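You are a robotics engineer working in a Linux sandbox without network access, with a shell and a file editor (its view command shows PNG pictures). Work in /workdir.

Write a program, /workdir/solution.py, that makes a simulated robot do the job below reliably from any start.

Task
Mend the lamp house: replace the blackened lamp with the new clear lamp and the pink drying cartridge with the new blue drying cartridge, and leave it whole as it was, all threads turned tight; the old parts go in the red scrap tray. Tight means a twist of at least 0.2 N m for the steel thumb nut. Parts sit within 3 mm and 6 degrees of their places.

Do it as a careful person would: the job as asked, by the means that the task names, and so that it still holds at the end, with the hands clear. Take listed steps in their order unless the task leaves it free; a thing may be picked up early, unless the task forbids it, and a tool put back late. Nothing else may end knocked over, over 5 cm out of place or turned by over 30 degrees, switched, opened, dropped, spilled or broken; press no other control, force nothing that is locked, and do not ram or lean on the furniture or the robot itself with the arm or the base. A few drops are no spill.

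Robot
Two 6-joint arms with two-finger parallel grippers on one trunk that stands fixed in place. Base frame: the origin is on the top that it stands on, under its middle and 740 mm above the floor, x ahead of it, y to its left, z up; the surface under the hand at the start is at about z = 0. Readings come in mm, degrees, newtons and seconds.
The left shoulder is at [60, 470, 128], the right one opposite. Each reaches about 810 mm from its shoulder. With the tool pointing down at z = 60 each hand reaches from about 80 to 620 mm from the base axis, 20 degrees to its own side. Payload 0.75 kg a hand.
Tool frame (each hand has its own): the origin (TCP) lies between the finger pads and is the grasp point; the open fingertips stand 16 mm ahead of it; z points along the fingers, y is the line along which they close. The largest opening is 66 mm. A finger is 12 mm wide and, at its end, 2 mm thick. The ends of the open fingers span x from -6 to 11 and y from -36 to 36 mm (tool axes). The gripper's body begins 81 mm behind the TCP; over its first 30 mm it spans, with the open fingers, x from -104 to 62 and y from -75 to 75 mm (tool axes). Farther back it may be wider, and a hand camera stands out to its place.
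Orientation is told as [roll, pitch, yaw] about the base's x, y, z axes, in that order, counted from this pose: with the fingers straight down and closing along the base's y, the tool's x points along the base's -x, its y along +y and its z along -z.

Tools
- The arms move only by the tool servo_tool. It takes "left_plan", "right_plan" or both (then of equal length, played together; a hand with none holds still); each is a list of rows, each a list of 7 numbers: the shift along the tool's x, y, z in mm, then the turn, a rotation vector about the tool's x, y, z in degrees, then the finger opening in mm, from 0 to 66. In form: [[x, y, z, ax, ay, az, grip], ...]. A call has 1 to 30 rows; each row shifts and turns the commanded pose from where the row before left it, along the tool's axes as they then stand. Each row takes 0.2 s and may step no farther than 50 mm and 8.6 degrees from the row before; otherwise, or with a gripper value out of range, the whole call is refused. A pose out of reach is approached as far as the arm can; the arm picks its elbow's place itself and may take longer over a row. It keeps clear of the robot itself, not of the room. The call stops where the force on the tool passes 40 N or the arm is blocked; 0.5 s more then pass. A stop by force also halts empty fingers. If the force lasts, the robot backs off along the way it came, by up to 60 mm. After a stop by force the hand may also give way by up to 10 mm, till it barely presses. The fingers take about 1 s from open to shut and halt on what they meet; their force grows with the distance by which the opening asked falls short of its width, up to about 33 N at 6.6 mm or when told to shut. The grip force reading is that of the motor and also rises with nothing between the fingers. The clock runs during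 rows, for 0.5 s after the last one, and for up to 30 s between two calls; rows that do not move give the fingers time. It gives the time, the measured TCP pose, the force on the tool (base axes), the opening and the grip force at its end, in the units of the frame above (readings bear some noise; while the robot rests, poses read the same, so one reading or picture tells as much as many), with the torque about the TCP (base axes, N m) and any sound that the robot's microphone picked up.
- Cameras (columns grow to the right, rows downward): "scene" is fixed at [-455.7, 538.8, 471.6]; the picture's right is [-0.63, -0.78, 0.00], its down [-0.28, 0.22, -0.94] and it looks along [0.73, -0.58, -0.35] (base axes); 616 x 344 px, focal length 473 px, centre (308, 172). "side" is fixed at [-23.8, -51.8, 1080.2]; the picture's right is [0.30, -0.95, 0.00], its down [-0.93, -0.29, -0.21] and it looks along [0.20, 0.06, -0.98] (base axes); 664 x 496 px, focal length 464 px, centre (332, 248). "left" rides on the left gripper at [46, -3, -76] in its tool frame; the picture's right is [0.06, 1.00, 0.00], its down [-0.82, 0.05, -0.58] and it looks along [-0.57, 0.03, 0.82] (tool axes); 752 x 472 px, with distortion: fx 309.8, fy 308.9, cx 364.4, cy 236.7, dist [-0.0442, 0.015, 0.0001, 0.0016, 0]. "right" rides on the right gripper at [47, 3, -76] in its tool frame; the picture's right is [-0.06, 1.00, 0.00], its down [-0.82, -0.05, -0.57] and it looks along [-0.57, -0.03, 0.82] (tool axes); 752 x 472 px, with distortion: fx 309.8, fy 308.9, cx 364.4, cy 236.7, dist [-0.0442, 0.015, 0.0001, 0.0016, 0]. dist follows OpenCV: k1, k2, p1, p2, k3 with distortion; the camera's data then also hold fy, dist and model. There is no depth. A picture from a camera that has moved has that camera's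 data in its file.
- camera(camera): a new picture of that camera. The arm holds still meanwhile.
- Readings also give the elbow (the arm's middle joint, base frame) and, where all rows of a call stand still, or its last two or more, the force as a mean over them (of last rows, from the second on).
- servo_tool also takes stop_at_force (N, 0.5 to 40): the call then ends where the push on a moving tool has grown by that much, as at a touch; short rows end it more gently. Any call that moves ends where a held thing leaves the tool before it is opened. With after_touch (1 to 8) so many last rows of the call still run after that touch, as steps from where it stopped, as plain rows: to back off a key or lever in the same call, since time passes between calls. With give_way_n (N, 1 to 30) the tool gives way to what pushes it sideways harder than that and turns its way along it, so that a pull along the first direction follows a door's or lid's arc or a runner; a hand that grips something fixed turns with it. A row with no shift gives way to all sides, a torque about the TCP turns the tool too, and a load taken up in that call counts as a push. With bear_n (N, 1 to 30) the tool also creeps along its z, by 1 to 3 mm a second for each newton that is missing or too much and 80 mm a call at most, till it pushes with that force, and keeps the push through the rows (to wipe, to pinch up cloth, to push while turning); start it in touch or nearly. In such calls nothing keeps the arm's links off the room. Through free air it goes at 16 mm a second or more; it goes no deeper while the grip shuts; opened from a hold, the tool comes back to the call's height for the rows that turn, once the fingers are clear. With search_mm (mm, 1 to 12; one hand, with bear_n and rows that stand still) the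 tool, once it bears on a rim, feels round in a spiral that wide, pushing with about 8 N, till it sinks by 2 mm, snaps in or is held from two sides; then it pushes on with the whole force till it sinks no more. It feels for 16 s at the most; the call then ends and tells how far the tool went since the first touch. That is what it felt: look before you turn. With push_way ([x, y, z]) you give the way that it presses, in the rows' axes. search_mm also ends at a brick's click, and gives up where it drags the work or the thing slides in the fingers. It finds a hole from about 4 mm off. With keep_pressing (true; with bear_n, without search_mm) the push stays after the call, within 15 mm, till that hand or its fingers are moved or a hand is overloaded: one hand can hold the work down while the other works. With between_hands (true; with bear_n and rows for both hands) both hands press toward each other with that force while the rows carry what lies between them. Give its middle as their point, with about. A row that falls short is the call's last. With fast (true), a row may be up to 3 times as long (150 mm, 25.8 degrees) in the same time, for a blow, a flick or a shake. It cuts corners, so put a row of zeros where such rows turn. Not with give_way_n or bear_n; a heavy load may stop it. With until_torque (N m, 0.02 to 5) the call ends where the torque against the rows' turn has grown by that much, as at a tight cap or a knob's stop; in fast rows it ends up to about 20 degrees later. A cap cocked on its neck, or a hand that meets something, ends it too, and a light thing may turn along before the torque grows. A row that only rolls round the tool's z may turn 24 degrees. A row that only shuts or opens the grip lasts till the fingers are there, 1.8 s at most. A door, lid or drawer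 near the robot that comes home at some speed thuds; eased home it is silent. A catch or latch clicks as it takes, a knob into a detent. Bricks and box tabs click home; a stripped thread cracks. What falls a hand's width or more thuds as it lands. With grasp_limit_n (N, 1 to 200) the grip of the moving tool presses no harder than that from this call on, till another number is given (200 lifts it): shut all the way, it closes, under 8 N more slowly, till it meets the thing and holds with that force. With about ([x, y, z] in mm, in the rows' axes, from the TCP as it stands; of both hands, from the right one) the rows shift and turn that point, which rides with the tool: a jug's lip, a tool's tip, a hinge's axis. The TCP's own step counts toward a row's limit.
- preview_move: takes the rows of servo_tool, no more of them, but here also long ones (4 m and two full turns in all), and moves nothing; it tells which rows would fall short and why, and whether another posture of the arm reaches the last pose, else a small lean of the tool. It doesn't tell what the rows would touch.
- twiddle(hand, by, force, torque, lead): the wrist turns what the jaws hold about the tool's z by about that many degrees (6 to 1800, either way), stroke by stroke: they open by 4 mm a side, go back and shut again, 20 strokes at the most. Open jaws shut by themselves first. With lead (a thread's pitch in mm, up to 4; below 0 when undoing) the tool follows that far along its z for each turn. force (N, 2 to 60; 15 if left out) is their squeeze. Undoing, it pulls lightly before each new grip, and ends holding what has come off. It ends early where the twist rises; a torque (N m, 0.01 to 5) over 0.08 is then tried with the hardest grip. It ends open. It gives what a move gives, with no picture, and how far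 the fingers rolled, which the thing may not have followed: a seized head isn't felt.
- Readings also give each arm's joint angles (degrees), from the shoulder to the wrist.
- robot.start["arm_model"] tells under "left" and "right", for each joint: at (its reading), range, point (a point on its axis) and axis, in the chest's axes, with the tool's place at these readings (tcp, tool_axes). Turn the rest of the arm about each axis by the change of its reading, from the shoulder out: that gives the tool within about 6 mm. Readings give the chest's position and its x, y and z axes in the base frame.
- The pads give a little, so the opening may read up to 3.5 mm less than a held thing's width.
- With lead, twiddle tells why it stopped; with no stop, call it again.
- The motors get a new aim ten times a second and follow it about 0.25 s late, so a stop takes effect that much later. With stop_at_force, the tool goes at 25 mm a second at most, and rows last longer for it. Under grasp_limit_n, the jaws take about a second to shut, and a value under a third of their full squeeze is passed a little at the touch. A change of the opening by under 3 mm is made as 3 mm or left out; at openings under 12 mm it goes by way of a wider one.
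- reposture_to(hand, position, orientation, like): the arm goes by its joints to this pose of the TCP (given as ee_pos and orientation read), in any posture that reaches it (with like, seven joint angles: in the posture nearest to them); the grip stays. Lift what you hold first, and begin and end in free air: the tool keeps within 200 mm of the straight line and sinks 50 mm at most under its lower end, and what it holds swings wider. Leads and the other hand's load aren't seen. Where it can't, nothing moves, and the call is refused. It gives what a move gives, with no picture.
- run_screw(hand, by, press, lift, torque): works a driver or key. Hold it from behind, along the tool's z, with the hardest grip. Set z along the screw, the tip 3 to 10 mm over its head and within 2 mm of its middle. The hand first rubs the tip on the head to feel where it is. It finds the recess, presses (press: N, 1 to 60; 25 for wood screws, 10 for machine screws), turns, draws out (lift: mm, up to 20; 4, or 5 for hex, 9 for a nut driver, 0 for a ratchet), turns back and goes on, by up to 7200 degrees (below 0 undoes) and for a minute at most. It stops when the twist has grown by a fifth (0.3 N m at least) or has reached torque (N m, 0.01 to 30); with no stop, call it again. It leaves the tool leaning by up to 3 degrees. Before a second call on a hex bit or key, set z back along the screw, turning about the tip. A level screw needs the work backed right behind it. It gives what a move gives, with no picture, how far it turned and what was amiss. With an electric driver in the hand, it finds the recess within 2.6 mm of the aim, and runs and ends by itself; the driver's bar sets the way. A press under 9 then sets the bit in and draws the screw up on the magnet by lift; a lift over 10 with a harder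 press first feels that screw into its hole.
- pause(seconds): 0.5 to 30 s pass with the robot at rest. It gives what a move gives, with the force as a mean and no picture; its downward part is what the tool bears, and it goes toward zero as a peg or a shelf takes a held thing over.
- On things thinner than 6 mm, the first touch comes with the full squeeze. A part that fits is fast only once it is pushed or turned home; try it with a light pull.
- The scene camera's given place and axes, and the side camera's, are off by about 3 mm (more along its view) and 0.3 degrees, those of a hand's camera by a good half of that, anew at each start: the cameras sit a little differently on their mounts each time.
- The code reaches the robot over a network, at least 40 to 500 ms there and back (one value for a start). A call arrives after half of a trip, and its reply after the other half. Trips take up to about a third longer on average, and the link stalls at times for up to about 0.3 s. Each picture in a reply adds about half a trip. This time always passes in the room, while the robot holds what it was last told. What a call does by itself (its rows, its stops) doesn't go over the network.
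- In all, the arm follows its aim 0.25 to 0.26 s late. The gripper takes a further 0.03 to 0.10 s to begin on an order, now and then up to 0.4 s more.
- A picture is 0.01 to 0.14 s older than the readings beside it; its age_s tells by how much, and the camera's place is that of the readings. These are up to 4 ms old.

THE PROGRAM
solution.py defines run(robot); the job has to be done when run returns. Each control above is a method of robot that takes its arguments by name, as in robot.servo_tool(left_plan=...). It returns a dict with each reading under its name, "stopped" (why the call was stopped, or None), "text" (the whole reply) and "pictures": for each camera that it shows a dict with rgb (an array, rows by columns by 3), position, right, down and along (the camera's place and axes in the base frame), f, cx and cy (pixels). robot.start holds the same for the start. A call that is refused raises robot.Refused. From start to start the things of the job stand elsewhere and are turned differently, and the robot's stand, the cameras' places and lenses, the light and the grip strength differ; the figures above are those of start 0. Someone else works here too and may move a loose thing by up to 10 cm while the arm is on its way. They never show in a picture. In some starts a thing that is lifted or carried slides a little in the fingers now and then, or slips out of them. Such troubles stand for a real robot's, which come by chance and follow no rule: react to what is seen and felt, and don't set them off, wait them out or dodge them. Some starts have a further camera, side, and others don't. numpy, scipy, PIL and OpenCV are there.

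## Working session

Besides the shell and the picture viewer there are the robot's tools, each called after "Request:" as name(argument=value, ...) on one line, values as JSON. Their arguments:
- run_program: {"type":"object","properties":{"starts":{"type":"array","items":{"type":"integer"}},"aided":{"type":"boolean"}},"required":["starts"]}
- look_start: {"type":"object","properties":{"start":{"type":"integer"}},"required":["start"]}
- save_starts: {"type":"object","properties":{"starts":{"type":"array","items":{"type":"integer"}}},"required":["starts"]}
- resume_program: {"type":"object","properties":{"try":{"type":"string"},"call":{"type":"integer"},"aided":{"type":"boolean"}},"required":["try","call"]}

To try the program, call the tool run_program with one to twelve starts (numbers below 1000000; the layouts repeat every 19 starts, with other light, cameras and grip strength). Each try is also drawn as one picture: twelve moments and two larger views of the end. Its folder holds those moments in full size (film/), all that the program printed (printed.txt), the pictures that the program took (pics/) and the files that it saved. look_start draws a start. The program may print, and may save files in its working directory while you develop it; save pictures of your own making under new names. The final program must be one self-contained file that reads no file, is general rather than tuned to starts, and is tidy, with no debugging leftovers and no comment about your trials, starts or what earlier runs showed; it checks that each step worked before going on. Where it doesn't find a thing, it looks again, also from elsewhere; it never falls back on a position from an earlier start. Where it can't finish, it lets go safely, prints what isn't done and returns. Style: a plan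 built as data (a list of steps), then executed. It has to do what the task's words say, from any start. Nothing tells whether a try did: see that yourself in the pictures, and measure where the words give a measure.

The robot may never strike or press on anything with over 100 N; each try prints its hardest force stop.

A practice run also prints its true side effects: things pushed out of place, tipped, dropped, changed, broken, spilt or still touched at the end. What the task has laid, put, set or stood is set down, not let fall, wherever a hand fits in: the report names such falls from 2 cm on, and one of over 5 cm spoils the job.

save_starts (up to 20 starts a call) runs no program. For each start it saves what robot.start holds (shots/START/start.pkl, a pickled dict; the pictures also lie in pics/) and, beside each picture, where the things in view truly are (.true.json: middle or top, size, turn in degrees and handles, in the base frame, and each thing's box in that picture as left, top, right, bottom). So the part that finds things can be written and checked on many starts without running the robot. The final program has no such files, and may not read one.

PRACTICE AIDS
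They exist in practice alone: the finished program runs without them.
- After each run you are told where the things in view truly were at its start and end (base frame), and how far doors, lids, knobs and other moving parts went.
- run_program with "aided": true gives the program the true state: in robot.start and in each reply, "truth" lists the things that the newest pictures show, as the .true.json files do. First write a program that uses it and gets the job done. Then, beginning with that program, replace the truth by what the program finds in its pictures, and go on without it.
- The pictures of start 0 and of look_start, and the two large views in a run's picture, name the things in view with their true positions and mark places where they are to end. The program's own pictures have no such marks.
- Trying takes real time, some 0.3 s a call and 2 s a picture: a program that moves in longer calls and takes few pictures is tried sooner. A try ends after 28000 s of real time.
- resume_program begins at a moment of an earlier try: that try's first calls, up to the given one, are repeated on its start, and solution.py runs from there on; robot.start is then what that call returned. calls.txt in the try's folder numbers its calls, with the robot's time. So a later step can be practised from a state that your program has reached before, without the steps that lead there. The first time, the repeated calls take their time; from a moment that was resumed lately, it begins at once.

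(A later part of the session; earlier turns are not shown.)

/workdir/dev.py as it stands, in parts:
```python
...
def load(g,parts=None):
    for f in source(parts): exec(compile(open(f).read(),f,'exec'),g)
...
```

```bash
cd /workdir && cat src/b_vision.py
```

```text
# ------------------------------------------------------------------ pictures and edge models

# How the colour changes across an edge, from outside to inside, as weights on red, green, blue.
TONES = {"light": (0.33, 0.34, 0.33), "dark": (-0.33, -0.34, -0.33), "green": (-1.0, 1.5, -0.5),
         "cool": (-1.6, 0.0, 1.6), "blue": (-1.0, -0.3, 1.0), "red": (1.0, -1.0, -0.3),
         "brass": (1.0, 0.3, -1.3), "any": (0.33, 0.34, 0.33)}
TONE_NAMES = list(TONES)
TONE_WEIGHTS = np.array(list(TONES.values()), np.float32)
ANY = TONE_NAMES.index("any")


class View:
    """A picture with its lens and its camera's pose."""

    def __init__(self, picture):
        self.rgb = np.ascontiguousarray(picture["rgb"][..., :3])
        self.h, self.w = self.rgb.shape[:2]
        self.f = np.array([picture["f"], picture.get("fy") or picture["f"]], float)
        self.c = np.array([picture["cx"], picture["cy"]], float) - 0.5
        dist = picture.get("dist")
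        self.dist = np.zeros(5) if dist is None else np.asarray(dist, float)
        axes = np.array([picture["right"], picture["down"], picture["along"]], float).T
        self.T = pose(picture["position"], squared(axes))
        self.smooth = cv2.GaussianBlur(self.rgb.astype(np.float32), (0, 0), 0.7)
        self.hidden = np.zeros((self.h, self.w), np.uint8)

    @property
    def eye(self):
        return self.T[:3, 3]

    def project(self, points):
        q = (np.asarray(points, float) - self.eye) @ self.T[:3, :3]
        depth = np.maximum(q[..., 2], 1e-3)
        x, y = np.clip(q[..., 0] / depth, -3, 3), np.clip(q[..., 1] / depth, -3, 3)
        k1, k2, p1, p2, k3 = self.dist
        r2 = x * x + y * y
        radial = 1 + r2 * (k1 + r2 * (k2 + r2 * k3))
        bent = np.stack([x * radial + 2 * p1 * x * y + p2 * (r2 + 2 * x * x),
                         y * radial + p1 * (r2 + 2 * y * y) + 2 * p2 * x * y], -1)
        return bent * self.f + self.c

    def rays(self, pixels):
        K = np.array([[self.f[0], 0, self.c[0]], [0, self.f[1], self.c[1]], [0, 0, 1]])
        xy = cv2.undistortPoints(np.asarray(pixels, float).reshape(-1, 1, 2), K, self.dist)[:, 0]
        return unit(np.c_[xy, np.ones(len(xy))] @ self.T[:3, :3].T)

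    def on_level(self, pixels, z):
        rays = self.rays(pixels)
        return self.eye + rays * ((z - self.eye[2]) / np.minimum(rays[:, 2], -1e-3))[:, None]

    def shows(self, pixels, margin=2):
        u, v = pixels[..., 0], pixels[..., 1]
        inside = (u >= margin) & (v >= margin) & (u < self.w - 1 - margin) & (v < self.h - 1 - margin)
        col, row = np.clip(u, 0, self.w - 1).astype(int), np.clip(v, 0, self.h - 1).astype(int)
        return inside & (self.hidden[row, col] == 0)

    def colours(self, pixels):
        pixels = np.asarray(pixels, np.float32)
        grid = pixels.reshape(-1, pixels.shape[-2], 2) if pixels.ndim > 2 else pixels[None]
        found = cv2.remap(self.smooth, grid[..., 0], grid[..., 1], cv2.INTER_LINEAR,
                          borderMode=cv2.BORDER_REPLICATE)
        return found.reshape(pixels.shape[:-1] + (3,))

    def outline(self, points):
        """Mask of the convex outline of some points."""
        mask = np.zeros((self.h, self.w), np.uint8)
        hull = cv2.convexHull(np.round(self.project(points)).astype(np.int32))
        return cv2.fillConvexPoly(mask, hull, 1)

    def hide(self, points, grow=3):
        self.hidden |= cv2.dilate(self.outline(points), np.ones((2 * grow + 1,) * 2, np.uint8))


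class Shape:
    """The edges of a thing in its own frame, and the solids that may hide them."""

    KINDS = ("fixed", "rims", "rods", "boxes", "blocks", "drums")

    def __init__(self, step=2.5):
        self.step = step
        for name in self.KINDS:
            setattr(self, name, [])

    def __add__(self, other):
        both = Shape(self.step)
        for name in self.KINDS:
            setattr(both, name, getattr(self, name) + getattr(other, name))
        return both

    def _rows(self, points, along, out, tone):
        points = np.asarray(points, float)
        fill = np.ones((len(points), 1))
        return np.c_[points, fill * along, fill * out, fill * TONE_NAMES.index(tone)]

    def _line(self, a, b, out, tone):
        a, b = np.asarray(a, float), np.asarray(b, float)
        n = max(2, int(np.linalg.norm(b - a) / self.step))
        return self._rows(a + np.outer((np.arange(n) + 0.5) / n, b - a), unit(b - a), np.asarray(out, float), tone)

    def line(self, a, b, out, tone):
        self.fixed.append(self._line(a, b, out, tone))
        return self

    def _spokes(self, radius):
        n = max(14, int(2 * np.pi * radius / self.step * 1.5))
        t = np.arange(n) * 2 * np.pi / n
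        return np.c_[np.cos(t), np.sin(t), 0 * t]

    def ring(self, x, y, z, radius, tone):
        """The border of a level disc."""
        out = self._spokes(radius)
        self.fixed.append(self._rows((x, y, z) + radius * out, np.cross(Z, out), out, tone))
        return self

    def rim(self, x, y, z, radius, way, tone, band=False):
        """The outline of a cylinder's upper (way 1) or lower (-1) end; with band, a line round its flank."""
        self.rims.append((np.array([x, y, z], float), radius, way, tone, band))
        return self

    def rod(self, x, y, z0, z1, radius, tone=None, solid=True):
        """An upright cylinder; with a tone, its two flanks are edges."""
        if tone:
            self.rods.append((x, y, z0, z1, radius, tone))
        if solid:
            self.drums.append((x, y, z0, z1, radius))
        return self

    def box(self, low, high, tone=None, fillet=0.0):
        """A box; with a tone, its silhouette is an edge."""
        low, high = np.asarray(low, float), np.asarray(high, float)
        if tone:
            self.boxes.append((low, high, tone, fillet))
        self.blocks.append((low + 0.6 * fillet, high - 0.6 * fillet))
        return self

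    def _silhouettes(self, eye):
        for centre, radius, way, tone, band in self.rims:
            spokes = self._spokes(radius)
            points = centre + radius * spokes
            sight = unit(eye - points)
            flank, end = (sight * spokes).sum(1), sight[:, 2] * way
            keep = flank > 0.15 if band else flank * end < 0
            out = Z * way + spokes * (0 if band else 1)
            yield self._rows(points[keep], np.cross(Z, spokes[keep]), out[keep], tone)
        for x, y, z0, z1, radius, tone in self.rods:
            away = np.array([eye[0] - x, eye[1] - y, 0.0])
            distance = np.linalg.norm(away)
            if distance > 1.2 * radius:
                for side in (-1, 1):
                    out = turn(Z * side * np.degrees(np.arccos(radius / distance))) @ away / distance
                    yield self._line((x, y, z0) + radius * out, (x, y, z1) + radius * out, out, tone)
        for low, high, tone, fillet in self.boxes:
            middle, half = (low + high) / 2, (high - low) / 2
            for i, j, k in ((0, 1, 2), (1, 2, 0), (2, 0, 1)):
                for a, b in ((1, 1), (1, -1), (-1, 1), (-1, -1)):
                    na, nb, along = np.eye(3)[j] * a, np.eye(3)[k] * b, np.eye(3)[i]
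                    centre = middle + na * (half[j] - fillet) + nb * (half[k] - fillet)
                    da, db = (eye - centre) @ na - fillet, (eye - centre) @ nb - fillet
                    if da * db < 0:
                        out = unit(na * abs(db) + nb * abs(da))
                        reach = along * (half[i] - fillet - 1)
                        yield self._line(centre + fillet * out - reach, centre + fillet * out + reach, out, tone)

    def _covered(self, points, eye):
        way = eye - points
        start = points + unit(way) * 1.2
        way = np.where(np.abs(way) < 1e-6, 1e-6, way)
        covered = np.zeros(len(points), bool)
        for low, high in self.blocks:
            a, b = (low + 0.25 - start) / way, (high - 0.25 - start) / way
            covered |= np.maximum(np.minimum(a, b).max(1), 0) < np.minimum(np.maximum(a, b).min(1), 1)
        for x, y, z0, z1, radius in self.drums:
            off = start[:, :2] - (x, y)
            a, b = (way[:, :2] ** 2).sum(1), (off * way[:, :2]).sum(1)
            root = np.sqrt(np.maximum(b * b - a * ((off ** 2).sum(1) - (radius - 0.25) ** 2), 0))
            s, t = (z0 + 0.25 - start[:, 2]) / way[:, 2], (z1 - 0.25 - start[:, 2]) / way[:, 2]
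            enter = np.maximum(np.maximum((-b - root) / a, np.minimum(s, t)), 0)
            covered |= enter < np.minimum(np.minimum((-b + root) / a, np.maximum(s, t)), 1)
        return covered

    def edges(self, view, T):
        """Edge points that the view should show: own coordinates, pixels, outward normals, tones."""
        eye = carry(inv(T), view.eye)
        rows = np.vstack(self.fixed + list(self._silhouettes(eye)) + [np.zeros((0, 10))])
        rows = rows[~self._covered(rows[:, :3], eye)]
        at = view.project(carry(T, rows[:, :3]))
        along = view.project(carry(T, rows[:, :3] + 0.2 * rows[:, 3:6])) - at
        out = view.project(carry(T, rows[:, :3] + 0.2 * rows[:, 6:9])) - at
        normal = unit(along) @ [[0, 1], [-1, 0]]
        normal *= np.where((normal * out).sum(1) < 0, -1, 1)[:, None]
        keep = view.shows(at)
        return rows[keep, :3], at[keep], normal[keep], rows[keep, 9].astype(int)


def edge_strength(view, at, normal, tones, offsets):
    """Contrast of the expected kind, at offsets along each edge's normal."""
    spots = at[:, None] + normal[:, None] * np.asarray(offsets, float)[None, :, None]
    inner, outer = view.colours(spots - normal[:, None]), view.colours(spots + normal[:, None])
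    strength = np.einsum("nkc,nc->nk", inner - outer, TONE_WEIGHTS[tones])
    strength[tones == ANY] = np.abs(strength[tones == ANY])
    return strength * view.shows(spots, 1)


def nearest_edges(view, at, normal, tones, reach):
    """Offset along the normal to the best edge in reach, and that edge's strength."""
    offsets = np.arange(-reach - 0.5, reach + 0.75, 0.5)
    strength = edge_strength(view, at, normal, tones, offsets)
    left, mid, right = strength[:, :-2], strength[:, 1:-1], strength[:, 2:]
    peaks = np.where((mid >= left) & (mid > right), np.maximum(mid, 0), 0)
    best = np.argmax(np.sqrt(peaks) * np.exp(-0.5 * (offsets[1:-1] / reach) ** 2), 1)
    each = np.arange(len(at))
    a, b, c = left[each, best], mid[each, best], right[each, best]
    fine = np.clip(0.25 * (a - c) / np.minimum(a - 2 * b + c, -1e-6), -0.25, 0.25)
    return offsets[1:-1][best] + fine, peaks[each, best]


def nudged(T, step):
    return T @ pose(step[:3], turn(step[3:]))


class Fit:
    """A pose, the share of its edges that the pictures bear out, and their number."""

    def __init__(self, T, share=0.0, count=0, doubt=None):
        self.T, self.share, self.count, self.doubt = T, share, count, doubt


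def fit_shape(views, shape, guess, sigma, reaches=(6, 4, 3, 2, 2), start=None):
    """Pull a shape onto the pictures' edges; sigma is the doubt about the guess in its own axes."""
    T = guess if start is None else start
    prior = np.diag(1 / np.square(np.asarray(sigma, float)))
    fit = Fit(T)
    for reach in reaches:
        found = []
        for view in views:
            points, at, normal, tones = shape.edges(view, T)
            if len(points):
                offset, strength = nearest_edges(view, at, normal, tones, reach)
                found.append((view, points, at + normal * offset[:, None], normal, strength))
        if not found:
            return Fit(T)
        strength = np.concatenate([f[4] for f in found])
        trust = np.clip((strength - 4) / 16, 0, 1)

        def misses(S):
            return np.concatenate([((v.project(carry(S, p)) - goal) * n).sum(1) for v, p, goal, n, _ in found])

        miss = misses(T)
        slopes = np.stack([(misses(nudged(T, 0.01 * e)) - miss) / 0.01 for e in np.eye(6)], 1)
        off = inv(guess) @ T
        off = np.r_[off[:3, 3], turn_of(off[:3, :3])]
        step = np.zeros(6)
        for scale in reach * np.array([0.8, 0.5, 0.35, 0.3]):
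            weight = trust / (1 + ((miss + slopes @ step) / scale) ** 2) ** 2 / (0.8 * reach)
            normal_matrix = slopes.T @ (slopes * weight[:, None]) + prior
            step = -np.linalg.solve(normal_matrix, slopes.T @ (weight * miss) + prior @ off)
        T = nudged(T, step)
        good = (np.abs(miss + slopes @ step) < 1.2) & (strength > 7)
        fit = Fit(T, float(good.mean()), int(good.sum()), np.linalg.inv(normal_matrix))
    return fit


def best_shifts(view, shape, T, reach, count=3):
    """The shifts in the picture, up to reach pixels, under which the shape's edges match best."""
    _, at, normal, tones = shape.edges(view, T)
    size = 2 * reach + 1
    score = np.zeros((size, size), np.float32)
    soft = cv2.GaussianBlur(view.smooth, (0, 0), 1.2)
    slopes = {}
    for tone in set(tones):
        level = soft @ TONE_WEIGHTS[tone]
        slopes[tone] = [np.pad(cv2.Sobel(level, cv2.CV_32F, *d) * (view.hidden == 0) / 4, reach)
                        for d in ((1, 0), (0, 1))]
    for (u, v), n, tone in zip(np.round(at).astype(int), normal.astype(np.float32), tones):
        du, dv = (s[v:v + size, u:u + size] for s in slopes[tone])
        across, along = -(du * n[0] + dv * n[1]), np.abs(du * n[1] - dv * n[0])
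        score += np.clip((np.abs(across) if tone == ANY else across) - along, 0, 14)
    shifts = []
    for _ in range(count):
        v, u = np.unravel_index(np.argmax(score), score.shape)
        shifts.append(np.array([u - reach, v - reach], float))
        cv2.circle(score, (int(u), int(v)), 6, -1, -1)
    return (at.mean(0) if len(at) else view.c), shifts


def seek_shape(view, shape, guess, sigma, reach, level=False):
    """Fit a shape that may lie up to reach pixels from where it is expected."""
    middle, shifts = best_shifts(view, shape, guess, reach)
    fits = []
    for shift in shifts:
        if level:
            a, b = view.on_level([middle, middle + shift], guess[2, 3])
            start = shifted(guess, b - a)
        else:
            a, b = view.rays([middle, middle + shift])
            swing = pose(view.eye, turn(np.degrees(np.cross(a, b)))) @ pose(-view.eye)
            start = swing @ guess
        fits.append(fit_shape([view], shape, guess, sigma, (9, 7, 5, 4, 3, 2, 2), start))
    return max(fits, key=lambda fit: fit.count * fit.share)
```

```bash
cd /workdir && cat src/c_kin.py
```

```text
# ------------------------------------------------------------------ the arms

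def signed_angle(a, b, axis):
    def dot(u, v):
        return (u * v).sum(-1)
    return np.degrees(np.arctan2(dot(np.cross(a, b), axis), dot(a, b) - dot(a, axis) * dot(b, axis)))


class Kinematics:
    """Waist, shoulder, elbow and ball wrist, with sizes and ranges from the arm's model."""

    JOINTS = [0, 1, 3, 4, 5, 6]

    def __init__(self, model, chest):
        points = carry(chest, np.array(model["point"], float)[self.JOINTS])
        axes = np.array(model["axis"], float)[self.JOINTS] @ chest[:3, :3].T
        tool = chest @ pose(model["tcp"], squared(np.array(model["tool_axes"], float).T))
        self.shoulder, elbow, wrist = points[[1, 2, 4]]
        self.upper, self.fore = np.linalg.norm(elbow - self.shoulder), np.linalg.norm(wrist - elbow)
        self.hand = np.linalg.norm(tool[:3, 3] - wrist)
        pitch, fore = np.cross(Z, wrist - self.shoulder), wrist - elbow
        ways = [Z, pitch, pitch, fore, np.cross(fore, tool[:3, 2]), tool[:3, 2]]
        signs = np.sign((axes * ways).sum(1))[:, None]
        travel = (np.array(model["range"], float) - np.array(model["at"], float)[:, None])[self.JOINTS]
        self.range = np.sort(self._solve(tool[None])[0].T + signs * travel, axis=1)

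    def _solve(self, T):
        wrist = T[:, :3, 3] - self.hand * T[:, :3, 2]
        way = wrist - self.shoulder
        span = np.linalg.norm(way, axis=1)
        ahead = unit(way * [1, 1, 0])
        pitch = np.cross(Z, ahead)
        lift = np.arccos(np.clip((self.upper ** 2 + span ** 2 - self.fore ** 2) / (2 * self.upper * span), -1, 1))
        lean = (np.arccos(way[:, 2] / span) - lift)[:, None]
        upper = np.sin(lean) * ahead + np.cos(lean) * Z
        elbow = self.shoulder + self.upper * upper
        fore, tool_z = unit(wrist - elbow), T[:, :3, 2]
        hinge = unit(np.cross(fore, tool_z))
        angles = np.stack([np.degrees(np.arctan2(ahead[:, 1], ahead[:, 0])), np.degrees(lean[:, 0]),
                           signed_angle(upper, fore, pitch), signed_angle(pitch, hinge, fore),
                           signed_angle(fore, tool_z, hinge), signed_angle(hinge, T[:, :3, 1], tool_z)], 1)
        return angles, elbow, wrist, self.upper + self.fore - span

    def angles(self, T):
        return self._solve(T[None])[0][0]

    def solve(self, poses):
        """Joint angles, elbows, wrists and the room left to any limit (below 0: out of reach)."""
        q, elbow, wrist, slack = self._solve(np.asarray(poses).reshape(-1, 4, 4))
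        room = np.minimum(q - self.range[:, 0], self.range[:, 1] - q).min(1)
        return q, elbow, wrist, np.minimum.reduce([room, slack - 4, q[:, 4] - 14])

    def forward(self, q):
        R = turn(Z * q[0]) @ turn(Y * q[1])
        p = self.shoulder + self.upper * R[:, 2]
        R = R @ turn(Y * q[2])
        p = p + self.fore * R[:, 2]
        R = R @ turn(Z * q[3]) @ turn(Y * q[4]) @ turn(Z * q[5])
        return pose(p + self.hand * R[:, 2], R)

    def leg(self, qa, qb, pace=35.0):
        """Poses on the straight way between two postures, a row apart; the last joint never passes its ends."""
        a, b = (self.forward(np.r_[q[:5], 0]) for q in (qa, qb))
        distance, angle = gap(a, b)
        n = int(np.ceil(max(distance / pace, (angle + abs(qb[5] - qa[5])) / 8.0, 1e-6)))
        return [between(a, b, t) @ pose(R=turn(Z * (qa[5] + t * (qb[5] - qa[5])))) for t in (np.arange(n) + 1) / n]

    def bent(self, q, errors):
        """The true joint angles: the readings, plus their offsets, plus the sag under gravity."""
        fore = np.sin(np.radians(q[1] + q[2]))
        lever = np.sin(np.radians(q[1])) + fore
        return q + errors[:6] + np.array([0, errors[6] * lever, errors[7] * fore, 0, 0, 0])


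def finger_shape(width):
    """The outlines of both fingers in the tool's frame."""
    shape = Shape(1.0)
    for side in (-1, 1):
        def at(x, out, z):
            return x, side * (width / 2 + out), z
        shape.line(at(7.3, 0, 16.1), at(-0.5, 0, 16.1), (0, -side, 1), "dark")
        shape.line(at(-2.2, 0.15, 14.1), at(-15.9, 3.9, -23.9), (-1, -side, 0), "dark")
        shape.line(at(8.7, 3.1, 14.1), at(13.3, 13.0, -8.9), (1, 0, 1), "dark")
    return shape


def finger_hulls(width):
    """Convex bodies that cover each finger, in the tool's frame."""
    blade = [(8.3, 0, 16.1), (-1.5, 0, 16.1), (8.3, 2.3, 16.1), (19.5, 5, -40), (19.5, 26, -40),
             (-27, 7, -55), (-27, 30, -55)]
    root = [(21, 5, -32), (21, 40, -32), (21, 5, -62), (21, 40, -62), (-10, 7, -60), (-10, 40, -60)]
    return [(np.array(hull, float) + (0, width / 2, 0)) * (1, side, 1) for hull in (blade, root) for side in (-1, 1)]


class Arm:
    """One arm. Its poses are true ones: the readings corrected by the calibration."""

    BACKLASH = np.array([0.2, 0.42, 0.28, 0.03, 0.05, 0.25])

    def __init__(self, robot, side):
        start = robot.start
        self.robot, self.side = robot, side
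        chest = pose(start["chest position"], np.array(start["chest axes"], float).T)
        self.kin = Kinematics(start["arm_model"][side], chest)
        self.errors = np.zeros(8)
        self.take(start)
        self.aim, self.bias = self.read, np.zeros(6)
        self.grip = self.width
        self.told_mount = self.mount = inv(self.read) @ View(start["pictures"][side]).T

    def take(self, reply):
        self.reply = reply
        R = Rotation.from_euler("xyz", reply[self.side + "_orientation"], degrees=True).as_matrix()
        self.read = pose(reply[self.side + "_ee_pos"], R @ DOWN)
        self.width = reply[self.side + "_gripper_width"]
        self.force = np.array(reply[self.side + "_force"], float)
        return reply

    @property
    def q(self):
        return self.kin.angles(self.read)

    @property
    def T(self):
        return self.kin.forward(self.kin.bent(self.q, self.errors))

    def readings_for(self, T):
        q = self.kin.angles(T)
        return q - (self.kin.bent(q, self.errors) - q)

    def rebase(self):
        """After a call that moved the aim by itself, take the aim from the readings."""
        self.aim = self.kin.forward(self.q - self.bias)

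    def play(self, aims, **options):
        """Run through commanded poses, one row each."""
        for first in range(0, len(aims), 30):
            rows = []
            for aim in aims[first:first + 30]:
                step = inv(self.aim) @ aim
                rows.append([float(v) for v in (*step[:3, 3], *turn_of(step[:3, :3]), self.grip)])
                self.aim = aim
            self.take(self.robot.servo_tool(**{self.side + "_plan": rows}, **options))
            if self.reply["stopped"] or "bear_n" in options or "give_way_n" in options:
                self.rebase()
            if self.reply["stopped"]:
                break
        return self.reply

    def follow(self, path, pace=35.0, rest=1, **options):
        """Move through true poses on straight legs, at pace mm a row, and lean into the backlash at the end."""
        assert self.kin.solve(path)[3].min() > 0, "out of reach"
        goals = [self.readings_for(T) for T in path]
        way = goals[-1] - (goals[-2] if len(goals) > 1 else self.q)
        lean = np.clip(way / 0.3, -1, 1) * self.BACKLASH
        goals[-1] = goals[-1] + lean
        aims = [self.aim]
        for q in goals:
            aims += self.kin.leg(self.kin.angles(aims[-1]), q - self.bias, pace)
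        self.play(aims[1:] + aims[-1:] * rest, **options)
        return lean

    def go(self, goal, pace=35.0, **options):
        self.follow([goal], pace, **options)
        return self.reply

    def relearn(self):
        """In free air and at rest: take note of how far the arm hangs off its aim."""
        self.bias = self.q - self.kin.angles(self.aim)

    def settle(self, goal, within=0.7, tries=8, point=(0, 0, 0), height=1.5, pace=35.0):
        """Bring a point of the tool to where it would be in the goal pose, in spite of the joints' friction."""
        target = self.readings_for(goal)
        lean = self.follow([goal], pace, rest=2)
        for left in range(tries, -1, -1):
            if self.reply["stopped"]:
                return False
            u = self.kin.angles(self.aim)
            driven = np.abs(lean) > 0.9 * self.BACKLASH
            self.bias = np.where(driven, self.bias + 0.75 * (self.q - u + lean - self.bias), self.bias)
            miss = carry(goal, point) - carry(self.T, point)
            slack = 1.0 if left > tries / 2 else 1.4
            if np.hypot(*miss[:2]) < within * slack and abs(miss[2]) < height * slack and gap(goal, self.T)[1] < 1.2:
                return True
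            if left:
                way = target - self.q
                move = np.abs(way) > 0.07 * np.array([1, 1, 1, 1.8, 1.8, 3])
                lean = np.sign(way) * self.BACKLASH * move
                aims = self.kin.leg(u, np.where(move, target + lean - self.bias, u))
                self.play(aims + aims[-1:] * 2)
        return False

    def jaws(self, width, **options):
        self.grip = float(width)
        self.play([self.aim] * 3, **options)
        return self.width

    def twiddle(self, **options):
        before = self.read
        self.take(self.robot.twiddle(hand=self.side, **options))
        self.rebase()
        self.grip = self.width
        return self.reply

    def look(self):
        """A picture from the hand, placed by the calibration, with the fingers masked."""
        view = View(self.robot.camera(camera=self.side)["pictures"][self.side])
        self.read = view.T @ inv(self.told_mount)
        view.T = self.T @ self.mount
        for hull in finger_hulls(self.width):
            view.hide(carry(self.T, hull), 3)
        return view

    def find_fingers(self):
        """Learn how the camera sits on its mount from where it sees the fingers."""
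        view = View(self.robot.camera(camera=self.side)["pictures"][self.side])
        view.T = self.told_mount
        fit = seek_shape(view, finger_shape(self.width), np.eye(4), (2, 2, 2, 0.05, 0.05, 0.05), 18)
        if fit.share > 0.8:
            self.mount = inv(fit.T) @ self.told_mount
        return fit.share > 0.8
```

```bash
cd /workdir && cat exp.py dev.py t1.py mont.py
```

```text
from dev import *
load(globals(),'abc')
from scipy.optimize import least_squares
np.set_printoptions(suppress=True,linewidth=170,precision=2)
def base_shape(): return Shape().box((-85,-50,0),(85,50,30),'cool',5)
def hood_shape(): return Shape().box((-65,-29,30),(65,29,96),'dark').box((-17,-5,94),(17,5,120),'green',2)
def nut_shape(x,z=113): return Shape().ring(x,0,z,12.7,'light').ring(x,0,z,3.4,'dark').rod(x,0,z-17,z,12.7)
def house(nuts=(-48,48)):
    s=base_shape()+hood_shape()
    for x in nuts: s=s+nut_shape(x)
    return s
def down(p,yaw): return pose(p,turn(Z*yaw)@DOWN)
def calibrate(a,H,obs):
    def res(x):
        r=[]; Hh=H@flat(*x[8:11])
        for q,rel,W in obs:
            D=inv(a.kin.forward(a.kin.bent(q,x[:8]))@rel)@Hh
            r+=list(W@np.r_[D[:3,3],turn_of(D[:3,:3])])
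        return np.r_[r,x[:8]/[1.5,1.5,1.5,3,3,3,.4,.4],x[8:]/[2,2,.7]]
    o=least_squares(res,np.r_[a.errors,0,0,0]); a.errors=o.x[:8]
    print('cal',o.x,np.sqrt(np.mean(o.fun**2)).round(2)); return H@flat(*o.x[8:])
def survey(a,H):
    az=heading(H[:3,3]-a.kin.shoulder); obs=[]
    for yaw,tx,ty,z in[(0,0,0,200),(70,0,0,180),(0,0,-30,200),(-60,25,0,200)]:
        T=pose(H[:3,3]+(0,0,z),turn(Z*az)@turn([tx,ty,0])@turn(Z*yaw)@DOWN)
        T=shifted(T,-T[:3,2]*[1,1,0]*80)
        if a.kin.solve(T)[3][0]<2 or (a.kin.solve(T)[2][0][0]<120): continue
        a.go(T,rest=2); v=a.look(); f=seek_shape(v,house(),H,[15,15,15,4,4,4],40)
        W=np.linalg.cholesky(np.linalg.inv(f.doubt*2+np.diag(np.square([.5,.5,.5,.15,.15,.15])))).T
        obs.append((a.q,inv(a.T)@f.T,W)); print(f.share)
        Hn=calibrate(a,H,obs)
    return Hn
def say(a,tag=''):
    r=a.reply; extra=[l for l in r['text'].split('\n') if not l.startswith(('left_','right_','chest','time_s','left joints','right joints'))]
    print(tag,'t',r['time_s'],'p',a.T[:3,3].round(1),'w',a.width,'gf',r[a.side+'_gripper_force'],'F',a.force,'M',r[a.side+'_ft_torque'],extra)
def begin(robot):
    t={x['name']:x for x in robot.start['truth']}
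    H=flat(*t['lamp hood']['centre'][:2],t['lamp hood']['yaw'])
    arms=[Arm(robot,h) for h in('left','right')]
    for a in arms:
        a.follow([pose((250,a.T[1,3],290),DOWN),pose((230,370*(1 if a.side=='left' else -1),290),DOWN)])
        print(a.find_fingers(),(a.mount-a.told_mount)[:3,3])
    return t,H,arms
def relook(a,H,shape,tag=''):
    v=a.look(); f=seek_shape(v,shape,H,[4,4,4,1,1,1],15); D=inv(H)@f.T
    print('look',tag,round(f.share,2),f.count,D[:3,3],turn_of(D[:3,:3])); return f.T
def roll(a,deg,step=20,**k):
    n=int(np.ceil(abs(deg)/step)); A=a.aim
    a.play([A@pose(R=turn(Z*deg*(i+1)/n)) for i in range(n)]+[A@pose(R=turn(Z*deg))],**k)
def spin_pose(a,p,spin):
    T=down(p,0); q=a.kin.angles(T); return T@pose(R=turn(Z*(spin-q[5])))
def nut_height(a,H,x):
    v=a.look(); f=fit_shape([v],nut_shape(0,113),H@pose((x,0,0)),[.3,.3,6,.01,.01,.01],(12,8,5,3,2,2)); return (inv(H)@f.T)[:3,3],round(f.share,2)
def screw(a,deg,rise=0,step=22,**k):
    n=int(np.ceil(abs(deg)/step)); A=a.aim
    rows=[shifted(A,(0,0,rise*(i+1)/n))@pose(R=turn(Z*deg*(i+1)/n)) for i in range(n)]
    return a.play(rows+rows[-1:],**k)
def save(robot,name,**k):
    pickle.dump(k,open('/workdir/state_%s.pkl'%name,'wb'))
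def arm_state(a): return {k:v for k,v in a.__dict__.items() if k not in('robot','kin','reply')}|{'kin':a.kin.__dict__}
def arm_from(robot,s):
    a=Arm.__new__(Arm); a.__dict__.update(s); a.kin=Kinematics.__new__(Kinematics); a.kin.__dict__.update(s['kin']); a.robot=robot; return a
def truth(r,*names): return [(x['name'][:9],x['centre'],x['yaw']) for x in r['truth'] if any(n in x['name'] for n in names)]
def look_house(a,H,shape,reach=15,tag=None):
    v=a.look(); f=seek_shape(v,shape,H,[4,4,3,1,1,2],reach); D=inv(H)@f.T
    if tag: print(tag,round(f.share,2),f.count,D[:3,3],turn_of(D[:3,:3]))
    if f.share<.45: raise SystemExit('lost the house')
    return f.T
def unscrew(a,H,x,others):
    G=lambda x,y,z,yaw:H@down((x,y,z),yaw)
    shape=lambda rise: house(others)+nut_shape(x,113+rise)
    a.grip=40
    a.go(spin_pose(a,carry(H,(x,0,150)),165),rest=2); H=look_house(a,H,shape(0))
    a.settle(spin_pose(a,carry(H,(x,0,137)),165)); H=look_house(a,H,shape(0))
    a.jaws(33)
    for i in range(10):
        rise=min(i*.92,6)
        for k in range(3):
            P=spin_pose(a,carry(H,(x,0,119.5+rise)),165)@pose((-1.5,0,0))
            d=(inv(P)@a.T)[:3,3]
            if k and np.hypot(*d[:2])<1.3: break
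            a.settle(P,within=.9,pace=10); H=look_house(a,H,shape(rise))
        a.jaws(0); z0=a.T[2,3]; w=a.width
        opt=dict(bear_n=2,push_way=[0,0,-1]) if i>=3 else {}
        screw(a,-330,0 if opt else 1,**opt); z1=a.T[2,3]
        print(i,k,d,'w',w,a.width,'dz',round(z1-z0,1),a.force,a.reply['left_ft_torque'][2],a.reply['stopped'],truth(a.robot.camera(camera=a.side),'nut'))
        if z1-z0>4: return H
        a.jaws(33); screw(a,330,0)
    raise SystemExit('nut not off')
class FakeRobot: pass
def offline_view(path,a,width=None):
    v=View(load_pic(path)); a.read=v.T@inv(a.told_mount); v.T=a.T@a.mount
    if width is not None:
        for hull in finger_hulls(width): v.hide(carry(a.T,hull),3)
    return v
def cyl_pts(x,r,z0,z1):
    t=np.linspace(0,2*np.pi,16); return np.vstack([np.c_[x+r*np.cos(t),r*np.sin(t),0*t+z] for z in(z0,z1)])
import json,pickle,glob,sys,os
import numpy as np, cv2
from PIL import Image
def load_pic(path):
    d=json.load(open(path[:-4]+'.json')); d['rgb']=np.array(Image.open(path).convert('RGB')); return d
def source(parts=None):
    fs=sorted(glob.glob('/workdir/src/*.py'))
    if parts: fs=[f for f in fs if os.path.basename(f)[0] in parts]
    return fs
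def load(g,parts=None):
    for f in source(parts): exec(compile(open(f).read(),f,'exec'),g)
def draw(view,items,scale=2,crop=None,g=None):
    """items: list of (shape,T)"""
    im=cv2.resize(view.rgb,None,fx=scale,fy=scale,interpolation=cv2.INTER_CUBIC)
    if view.hidden.any():
        cs,_=cv2.findContours(cv2.resize(view.hidden,None,fx=scale,fy=scale,interpolation=cv2.INTER_NEAREST),cv2.RETR_LIST,cv2.CHAIN_APPROX_SIMPLE)
        cv2.drawContours(im,cs,-1,(0,160,255),1)
    for k,(shape,T) in enumerate(items):
        _,at,n,t=shape.edges(view,T)
        for a in at:
            q=(a+0.5)*scale-0.5
            cv2.circle(im,(int(round(q[0])),int(round(q[1]))),1,[(255,0,0),(255,255,0),(0,255,255),(255,0,255)][k%4],-1)
    im=Image.fromarray(im)
    return im.crop([int(c*scale) for c in crop]) if crop else im
from mont import mont
def bundle(g,make,p,obs,sig,reaches=(6,4,3,2,2),psig=None,verbose=True):
    """obs: list of dict(view,T,guess,group,arg). make(p,arg)->shape. Poses shared per group."""
    from scipy.spatial import cKDTree
    p=np.array(p,float); p0=p.copy(); n=len(p); psig=np.ones(n)*3 if psig is None else np.array(psig,float)
    groups=sorted({o['group'] for o in obs},key=str); gi={k:i for i,k in enumerate(groups)}
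    Ts={o['group']:o['T'] for o in obs}; G={o['group']:o.get('guess',o['T']) for o in obs}
    for reach in reaches:
        N=np.zeros((n+6*len(groups),)*2); b=np.zeros(len(N)); allm=[]
        for o in obs:
            v=o['view'];T=Ts[o['group']]
            _,at,nr,tones=make(p,o.get('arg')).edges(v,T)
            off,st=g['nearest_edges'](v,at,nr,tones,reach); goal=at+nr*off[:,None]
            def res(pp,TT):
                _,a2,n2,t2=make(pp,o.get('arg')).edges(v,TT)
                _,i=cKDTree(np.c_[a2,n2*20,t2*50]).query(np.c_[at,nr*20,tones*50])
                return ((a2[i]-at)*n2[i]).sum(1)
            m=-off; J=[res(p+.02*e*min(1,psig@e),T)/(.02*min(1,psig@e)) for e in np.eye(n)]+[res(p,g['nudged'](T,.01*e))/.01 for e in np.eye(6)]
            J=np.array(J).T; w=np.clip((st-4)/16,0,1)/(1+(m/(.4*reach))**2)**2*(np.abs(J*np.r_[np.minimum(psig,1),np.ones(6)]).max(1)<40)
            idx=np.r_[np.arange(n),n+6*gi[o['group']]+np.arange(6)]
            N[np.ix_(idx,idx)]+=J.T@(J*w[:,None]); b[idx]+=J.T@(w*m); allm.append(np.abs(m)<1)
        N[:n,:n]+=np.diag(1/psig**2); b[:n]+=(p-p0)/psig**2
        for k in groups:
            D=g['inv'](G[k])@Ts[k]; d=np.r_[D[:3,3],g['turn_of'](D[:3,:3])]; i=n+6*gi[k]+np.arange(6)
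            N[i,i]+=1/np.square(sig); b[i]+=d/np.square(sig)
        x=-np.linalg.solve(N,b); p+=x[:n]
        for k in groups: Ts[k]=g['nudged'](Ts[k],x[n+6*gi[k]:n+6*gi[k]+6])
        if verbose: print(reach,p.round(2),np.concatenate(allm).mean().round(2))
    print('sd',np.sqrt(np.diag(np.linalg.inv(N)))[:n].round(2))
    return p,Ts
from exp import *
b=arm_from(None,pickle.load(open('state_spares15.pkl','rb'))['b'])
V=lambda i:offline_view('runs/019_start15/pics/%03d_right.png'%i,b,66)
def make(p,arg=None):
    s=Shape().box((-100.5,-24,0),(100.5,24,19),'cool',p[8])
    for k in range(4): s.ring(p[k],0,19,p[4+k],'dark')
    return s
p0=[-76,-27,23,75,8.8,11,8.8,11,2]
H0=flat(230,-240,-90); obs=[]
for i in (7,10,14,17,19):
    v=V(i); f=seek_shape(v,make(p0),H0,[15,15,15,4,4,4],50); D=inv(H0)@f.T; print(i,round(f.share,2),f.count,D[:3,3],turn_of(D[:3,:3]))
    obs.append(dict(view=v,T=f.T,guess=H0,group=i))
p,Ts=bundle(globals(),make,p0,obs,[15,15,15,4,4,4],reaches=(8,6,4,3,2,2))
ims=[draw(o['view'],[(make(p),Ts[o['group']])],1.5,(170,0,570,240)) for o in obs[:3]]
# correction of the uncalibrated arm from the holder
def lamp(p,arg=None):
    rp,zp,rc,zc,rg,zg,rt,zt=p
    return (Shape(1.5).rod(0,0,0,zp,rp,'brass').rim(0,0,.4,rp-.4,-1,'brass').rod(0,0,zp,zc,rc).rim(0,0,zp,rc,-1,'any').rim(0,0,zc,rc,1,'any',True)
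            .rod(0,0,zc,zg,rg,'cool').rim(0,0,zg,rg,1,'cool').rim(0,0,zt,rt,1,'cool'))
def cart(p,arg=None):
    rw,zw,rb,zb,rc,zt=p
    return (Shape(1.5).rod(0,0,0,zw,rw,'light').rim(0,0,.5,rw-.5,-1,'light').rim(0,0,zw,rw,-1,'blue',True).rod(0,0,zw,zb,rb,'blue').rod(0,0,zb,zt,rc,'blue').rim(0,0,zt,rc,1,'blue'))
def lying(x,y,h,r,L): return pose((x,y,r),turn(Z*h)@turn(Y*90))@pose((0,0,-L/2))
for mk,p0,T0,ids,ps in[(lamp,[8,12,15,20,13.5,51,9,56],(361,-214,14,56),(30,32,34,37,39),[1,1,.1,1,1,1,1,.1]),(cart,[9.5,5,8.5,42,10.2,48],(118,-113,10,48),(46,49,51,54),[1,1,1,1,.1,.1])]:
    obs=[]
    for i in ids:
        v=V(i); fs=[]
        for h in range(0,360,15):
            G=lying(T0[0],T0[1],h,*T0[2:]); fs.append((seek_shape(v,mk(p0),G,[10,10,10,4,4,.01],45),G,h))
        f,G,h=max(fs,key=lambda x:x[0].share*x[0].count); print(i,h,round(f.share,2),f.count)
        obs.append(dict(view=v,T=f.T,guess=G,group=i))
    p,Ts=bundle(globals(),mk,p0,obs,[10,10,10,4,4,.01],psig=ps)
    ims+=[draw(o['view'],[(mk(p),Ts[o['group']])],3,(275,50,475,200)) for o in obs[1:4]]
mont(ims,'v/b.png',3)
import sys
from PIL import Image, ImageDraw
def mont(files,out,cols=3,w=None,labels=None):
    ims=[Image.open(f).convert('RGB') if isinstance(f,str) else f for f in files]
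    if w: ims=[i.resize((w,int(i.height*w/i.width)),Image.LANCZOS) for i in ims]
    W=max(i.width for i in ims);H=max(i.height for i in ims)
    rows=(len(ims)+cols-1)//cols
    M=Image.new('RGB',(W*cols,H*rows))
    d=ImageDraw.Draw(M)
    for k,i in enumerate(ims):
        M.paste(i,((k%cols)*W,(k//cols)*H))
        l=labels[k] if labels else (files[k][-28:] if isinstance(files[k],str) else str(k))
        d.text(((k%cols)*W+3,(k//cols)*H+3),l,fill=(255,255,0))
    M.save(out)
if __name__=='__main__':
    mont(sys.argv[4:],sys.argv[1],int(sys.argv[2]),int(sys.argv[3]) or None)
```

View /workdir/start0/pics/000_scene.png

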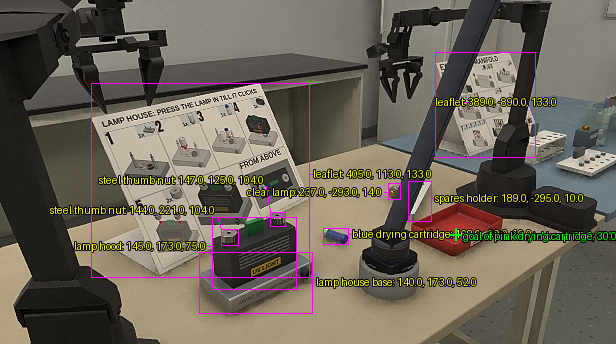

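View /workdir/start0/pics/000_side.png

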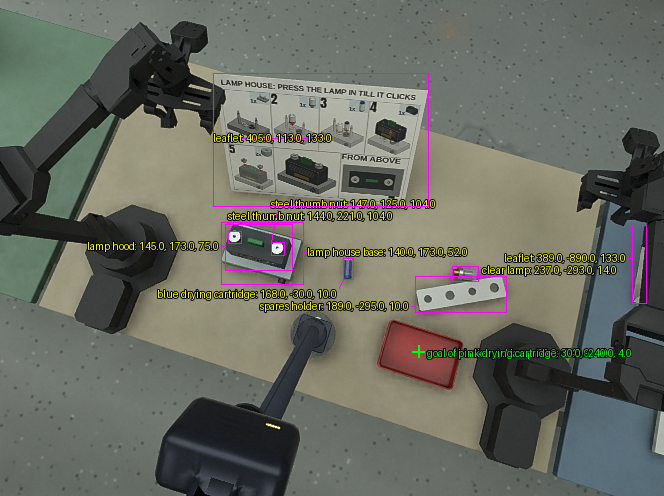

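```bash
cd /workdir && ls shots | head -50 | tr '\n' ' '; ls shots/0 shots/0/pics; python3 - <<'E'
import json,glob
for s in range(19):
    t={}
    for f in glob.glob(f'shots/{s}/pics/*.true.json'):
        d=json.load(open(f))
        if s==0 and 'scene' in f: print(json.dumps(d)[:2500])
        for x in (d if isinstance(d,list) else d['things']):
            t.setdefault(x['name'],[])
            c=tuple(round(v) for v in x['centre'])+(round(x['yaw']),)
            if c not in t[x['name']]: t[x['name']].append(c)
    print(s,{k[:9]:v[0] if len(v)==1 else v for k,v in t.items() if k in('lamp hood','blue drying cartridge','clear lamp','red scrap tray','spares holder','leaflet')})
E
```

```text
0 1 10 11 12 13 14 15 16 17 18 19 2 20 21 22 23 24 25 26 27 28 29 3 30 31 32 33 34 35 36 37 38 4 5 6 7 8 9 shots/0:
pics
start.pkl

shots/0/pics:
000_left.json
000_left.png
000_left.true.json
000_right.json
000_right.png
000_right.true.json
000_scene.json
000_scene.png
000_scene.true.json
000_side.json
000_side.png
000_side.true.jsonTraceback (most recent call last):
  File "<stdin>", line 9, in <module>
KeyError: 'centre'
```

```bash
cd /workdir && head -c 1500 shots/0/pics/000_side.true.json; echo; python3 - <<'E'
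import json,glob
for s in range(19):
    t={}
    for f in glob.glob(f'shots/{s}/pics/*.true.json'):
        d=json.load(open(f))
        for x in (d if isinstance(d,list) else d['things']):
            t.setdefault(x['name'],[])
            cc=x.get('middle') or x.get('centre') or x.get('top')
            c=tuple(round(v) for v in cc)+(round(x.get('turn',x.get('yaw',0))),)
            if c not in t[x['name']] and c[1]>-800: t[x['name']].append(c)
    print(s,' '.join(f"{k.split()[-1][:5]}{v[0] if len(v)==1 else v}".replace(' ','') for k,v in sorted(t.items()) if k in('lamp hood','blue drying cartridge','clear lamp','red scrap tray','spares holder','leaflet')))
E
```

```text
{"time_s": 0.0, "things": [{"name": "lamp house base", "centre": [140.0, 173.0, 52.0], "size": [170.0, 110.0, 105.0], "yaw": -88.0, "tilt": 0, "foot_top_z": [0.0, 105.0], "box": [221, 222, 303, 284]}, {"name": "lamp hood", "centre": [145.0, 173.0, 75.0], "size": [130.0, 58.0, 90.0], "yaw": -88.0, "tilt": 0, "foot_top_z": [30.0, 120.0], "box": [225, 224, 292, 270]}, {"name": "blue drying cartridge", "centre": [168.0, -30.0, 10.0], "size": [20.0, 20.0, 48.0], "yaw": 14.0, "tilt": 90, "foot_top_z": [0.0, 20.0], "box": [343, 258, 353, 279]}, {"name": "clear lamp", "centre": [237.0, -293.0, 14.0], "size": [30.0, 30.0, 56.0], "yaw": 1.0, "tilt": 92, "foot_top_z": [-4.0, 33.0], "box": [452, 266, 478, 281]}, {"name": "steel thumb nut", "centre": [144.0, 221.0, 104.0], "size": [26.0, 26.0, 17.0], "yaw": -88.0, "tilt": 0, "foot_top_z": [96.0, 113.0], "box": [228, 231, 241, 243]}, {"name": "steel thumb nut", "centre": [147.0, 125.0, 104.0], "size": [26.0, 26.0, 17.0], "yaw": -88.0, "tilt": 0, "foot_top_z": [96.0, 113.0], "box": [271, 242, 284, 255]}, {"name": "lamp scrap", "top": [30.0, -240.0, 4.0], "size": [164.0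, 104.0], "yaw": -90.0}, {"name": "leaflet", "centre": [405.0, 113.0, 133.0], "size": [420.0, 193.0, 265.0], "yaw": -78.0, "tilt": 0, "foot_top_z": [0.0, 265.0], "box": [213, 73, 428, 206]}, {"name": "spares holder", "centre": [189.0, -295.0, 10.0], "size": [201.0, 48.0, 19.0], "yaw": -63.0, "tilt": 0, "foot_top_z": [0.0, 19.0], "box": [415, 276, 506, 312]}, {"name": "leaflet"
0 cartr(168,-30,10,14) lamp(237,-293,14,1) hood(145,173,75,-88) leafl(405,113,133,-78) holde(189,-295,10,-63)
1 cartr(63,-77,10,-68) lamp(159,-95,14,153) hood(188,114,75,-24) leafl(437,-71,133,-88) tray(80,-240,15,-90) holde(230,-240,10,-90)
2 cartr(107,38,10,-1) lamp(90,-118,14,-124) hood(131,193,75,-101) leafl(378,-68,133,-88) holde(180,-240,10,-90)
3 cartr(257,-110,10,161) lamp(175,-81,14,24) hood(180,73,75,-64) leafl(404,73,133,-89) tray(30,-240,15,-90) holde(180,-240,10,-90)
4 cartr(177,-67,10,171) lamp(243,-100,14,44) hood(173,68,75,-130) leafl(423,37,133,-97) tray(30,-240,15,-90) holde(180,-240,10,-90)
5 cartr(127,-155,10,87) lamp(276,-67,14,124) hood(170,98,75,-129) leafl(431,-30,133,-87) tray(30,-240,15,-90) holde(180,-240,10,-90)
6 cartr(74,-135,10,-136) lamp(-105,161,14,116) hood(134,8,75,74) tray(170,240,15,90) holde(20,240,10,90)
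7 cartr(117,8,10,-109) lamp(-109,11,14,-116) hood(24,-170,75,73)
8 cartr(129,3,10,-142) lamp(290,19,14,14) hood(48,167,75,-49) leafl(434,50,133,-90) holde(180,-240,10,-90)
9 cartr(270,-38,10,-99) lamp(149,-28,14,108) hood(216,111,75,-113) leafl(435,13,133,-92) tray(80,-240,15,-90) holde(230,-240,10,-90)
10 cartr(158,32,10,-149) lamp(342,-182,14,7) hood(64,187,75,-100) leafl(367,124,133,-106) holde(180,-240,10,-90)
11 cartr(222,245,10,-103) lamp(424,88,14,28) hood(455,-71,75,55) leafl(186,-118,133,86) tray(470,240,15,90) holde(320,240,10,90)
12 cartr(151,-98,10,12) lamp(235,-35,14,66) hood(171,123,75,-105) leafl(437,98,133,-88) tray(80,-240,15,-90) holde(230,-240,10,-90)
13 cartr(224,-126,10,175) lamp(174,-196,14,149) hood(165,4,75,-73) leafl(406,65,133,-80) tray(80,-240,15,-90) holde(230,-240,10,-90)
14 cartr(172,-78,10,97) lamp(234,-24,14,80) hood(82,193,75,-19) leafl(431,13,133,-84) holde(180,-240,10,-90)
15 cartr(118,-113,10,-4) lamp(361,-214,14,-57) hood(157,46,75,-75) leafl(448,81,133,-74) tray(80,-240,15,-90) holde(230,-240,10,-90)
16 cartr(125,-90,10,-146) lamp(238,-306,14,-166) hood(145,56,75,-83) leafl(392,37,133,-104) tray(30,-240,15,-90) holde(180,-240,10,-90)
17 cartr(275,-144,10,106) lamp(262,-52,14,1) hood(147,54,75,-100) leafl(413,112,133,-88) tray(30,-240,15,-90) holde(180,-240,10,-90)
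18 cartr(70,-67,10,89) lamp(291,-225,14,-87) hood(139,199,75,-44) leafl(405,114,133,-84) holde(180,-240,10,-90)
```

```bash
cd /workdir && python3 mont.py v/a.png 3 560 shots/6/pics/000_side.png shots/7/pics/000_side.png shots/11/pics/000_side.png shots/6/pics/000_scene.png shots/7/pics/000_scene.png shots/11/pics/000_scene.png; python3 - <<'E'
import json,glob
for s in (6,7,11):
    t=set()
    for f in glob.glob(f'/workdir/shots/{s}/pics/*.true.json'):
        for x in json.load(open(f))['things']:
            if x['name']=='leaflet': t.add((tuple(x['centre']),x['yaw'],tuple(x['size'])))
    print(s,t)
E
```

```text
6 set()
7 set()
11 {((186.0, -118.0, 133.0), 86.0, (420.0, 193.0, 265.0))}
```

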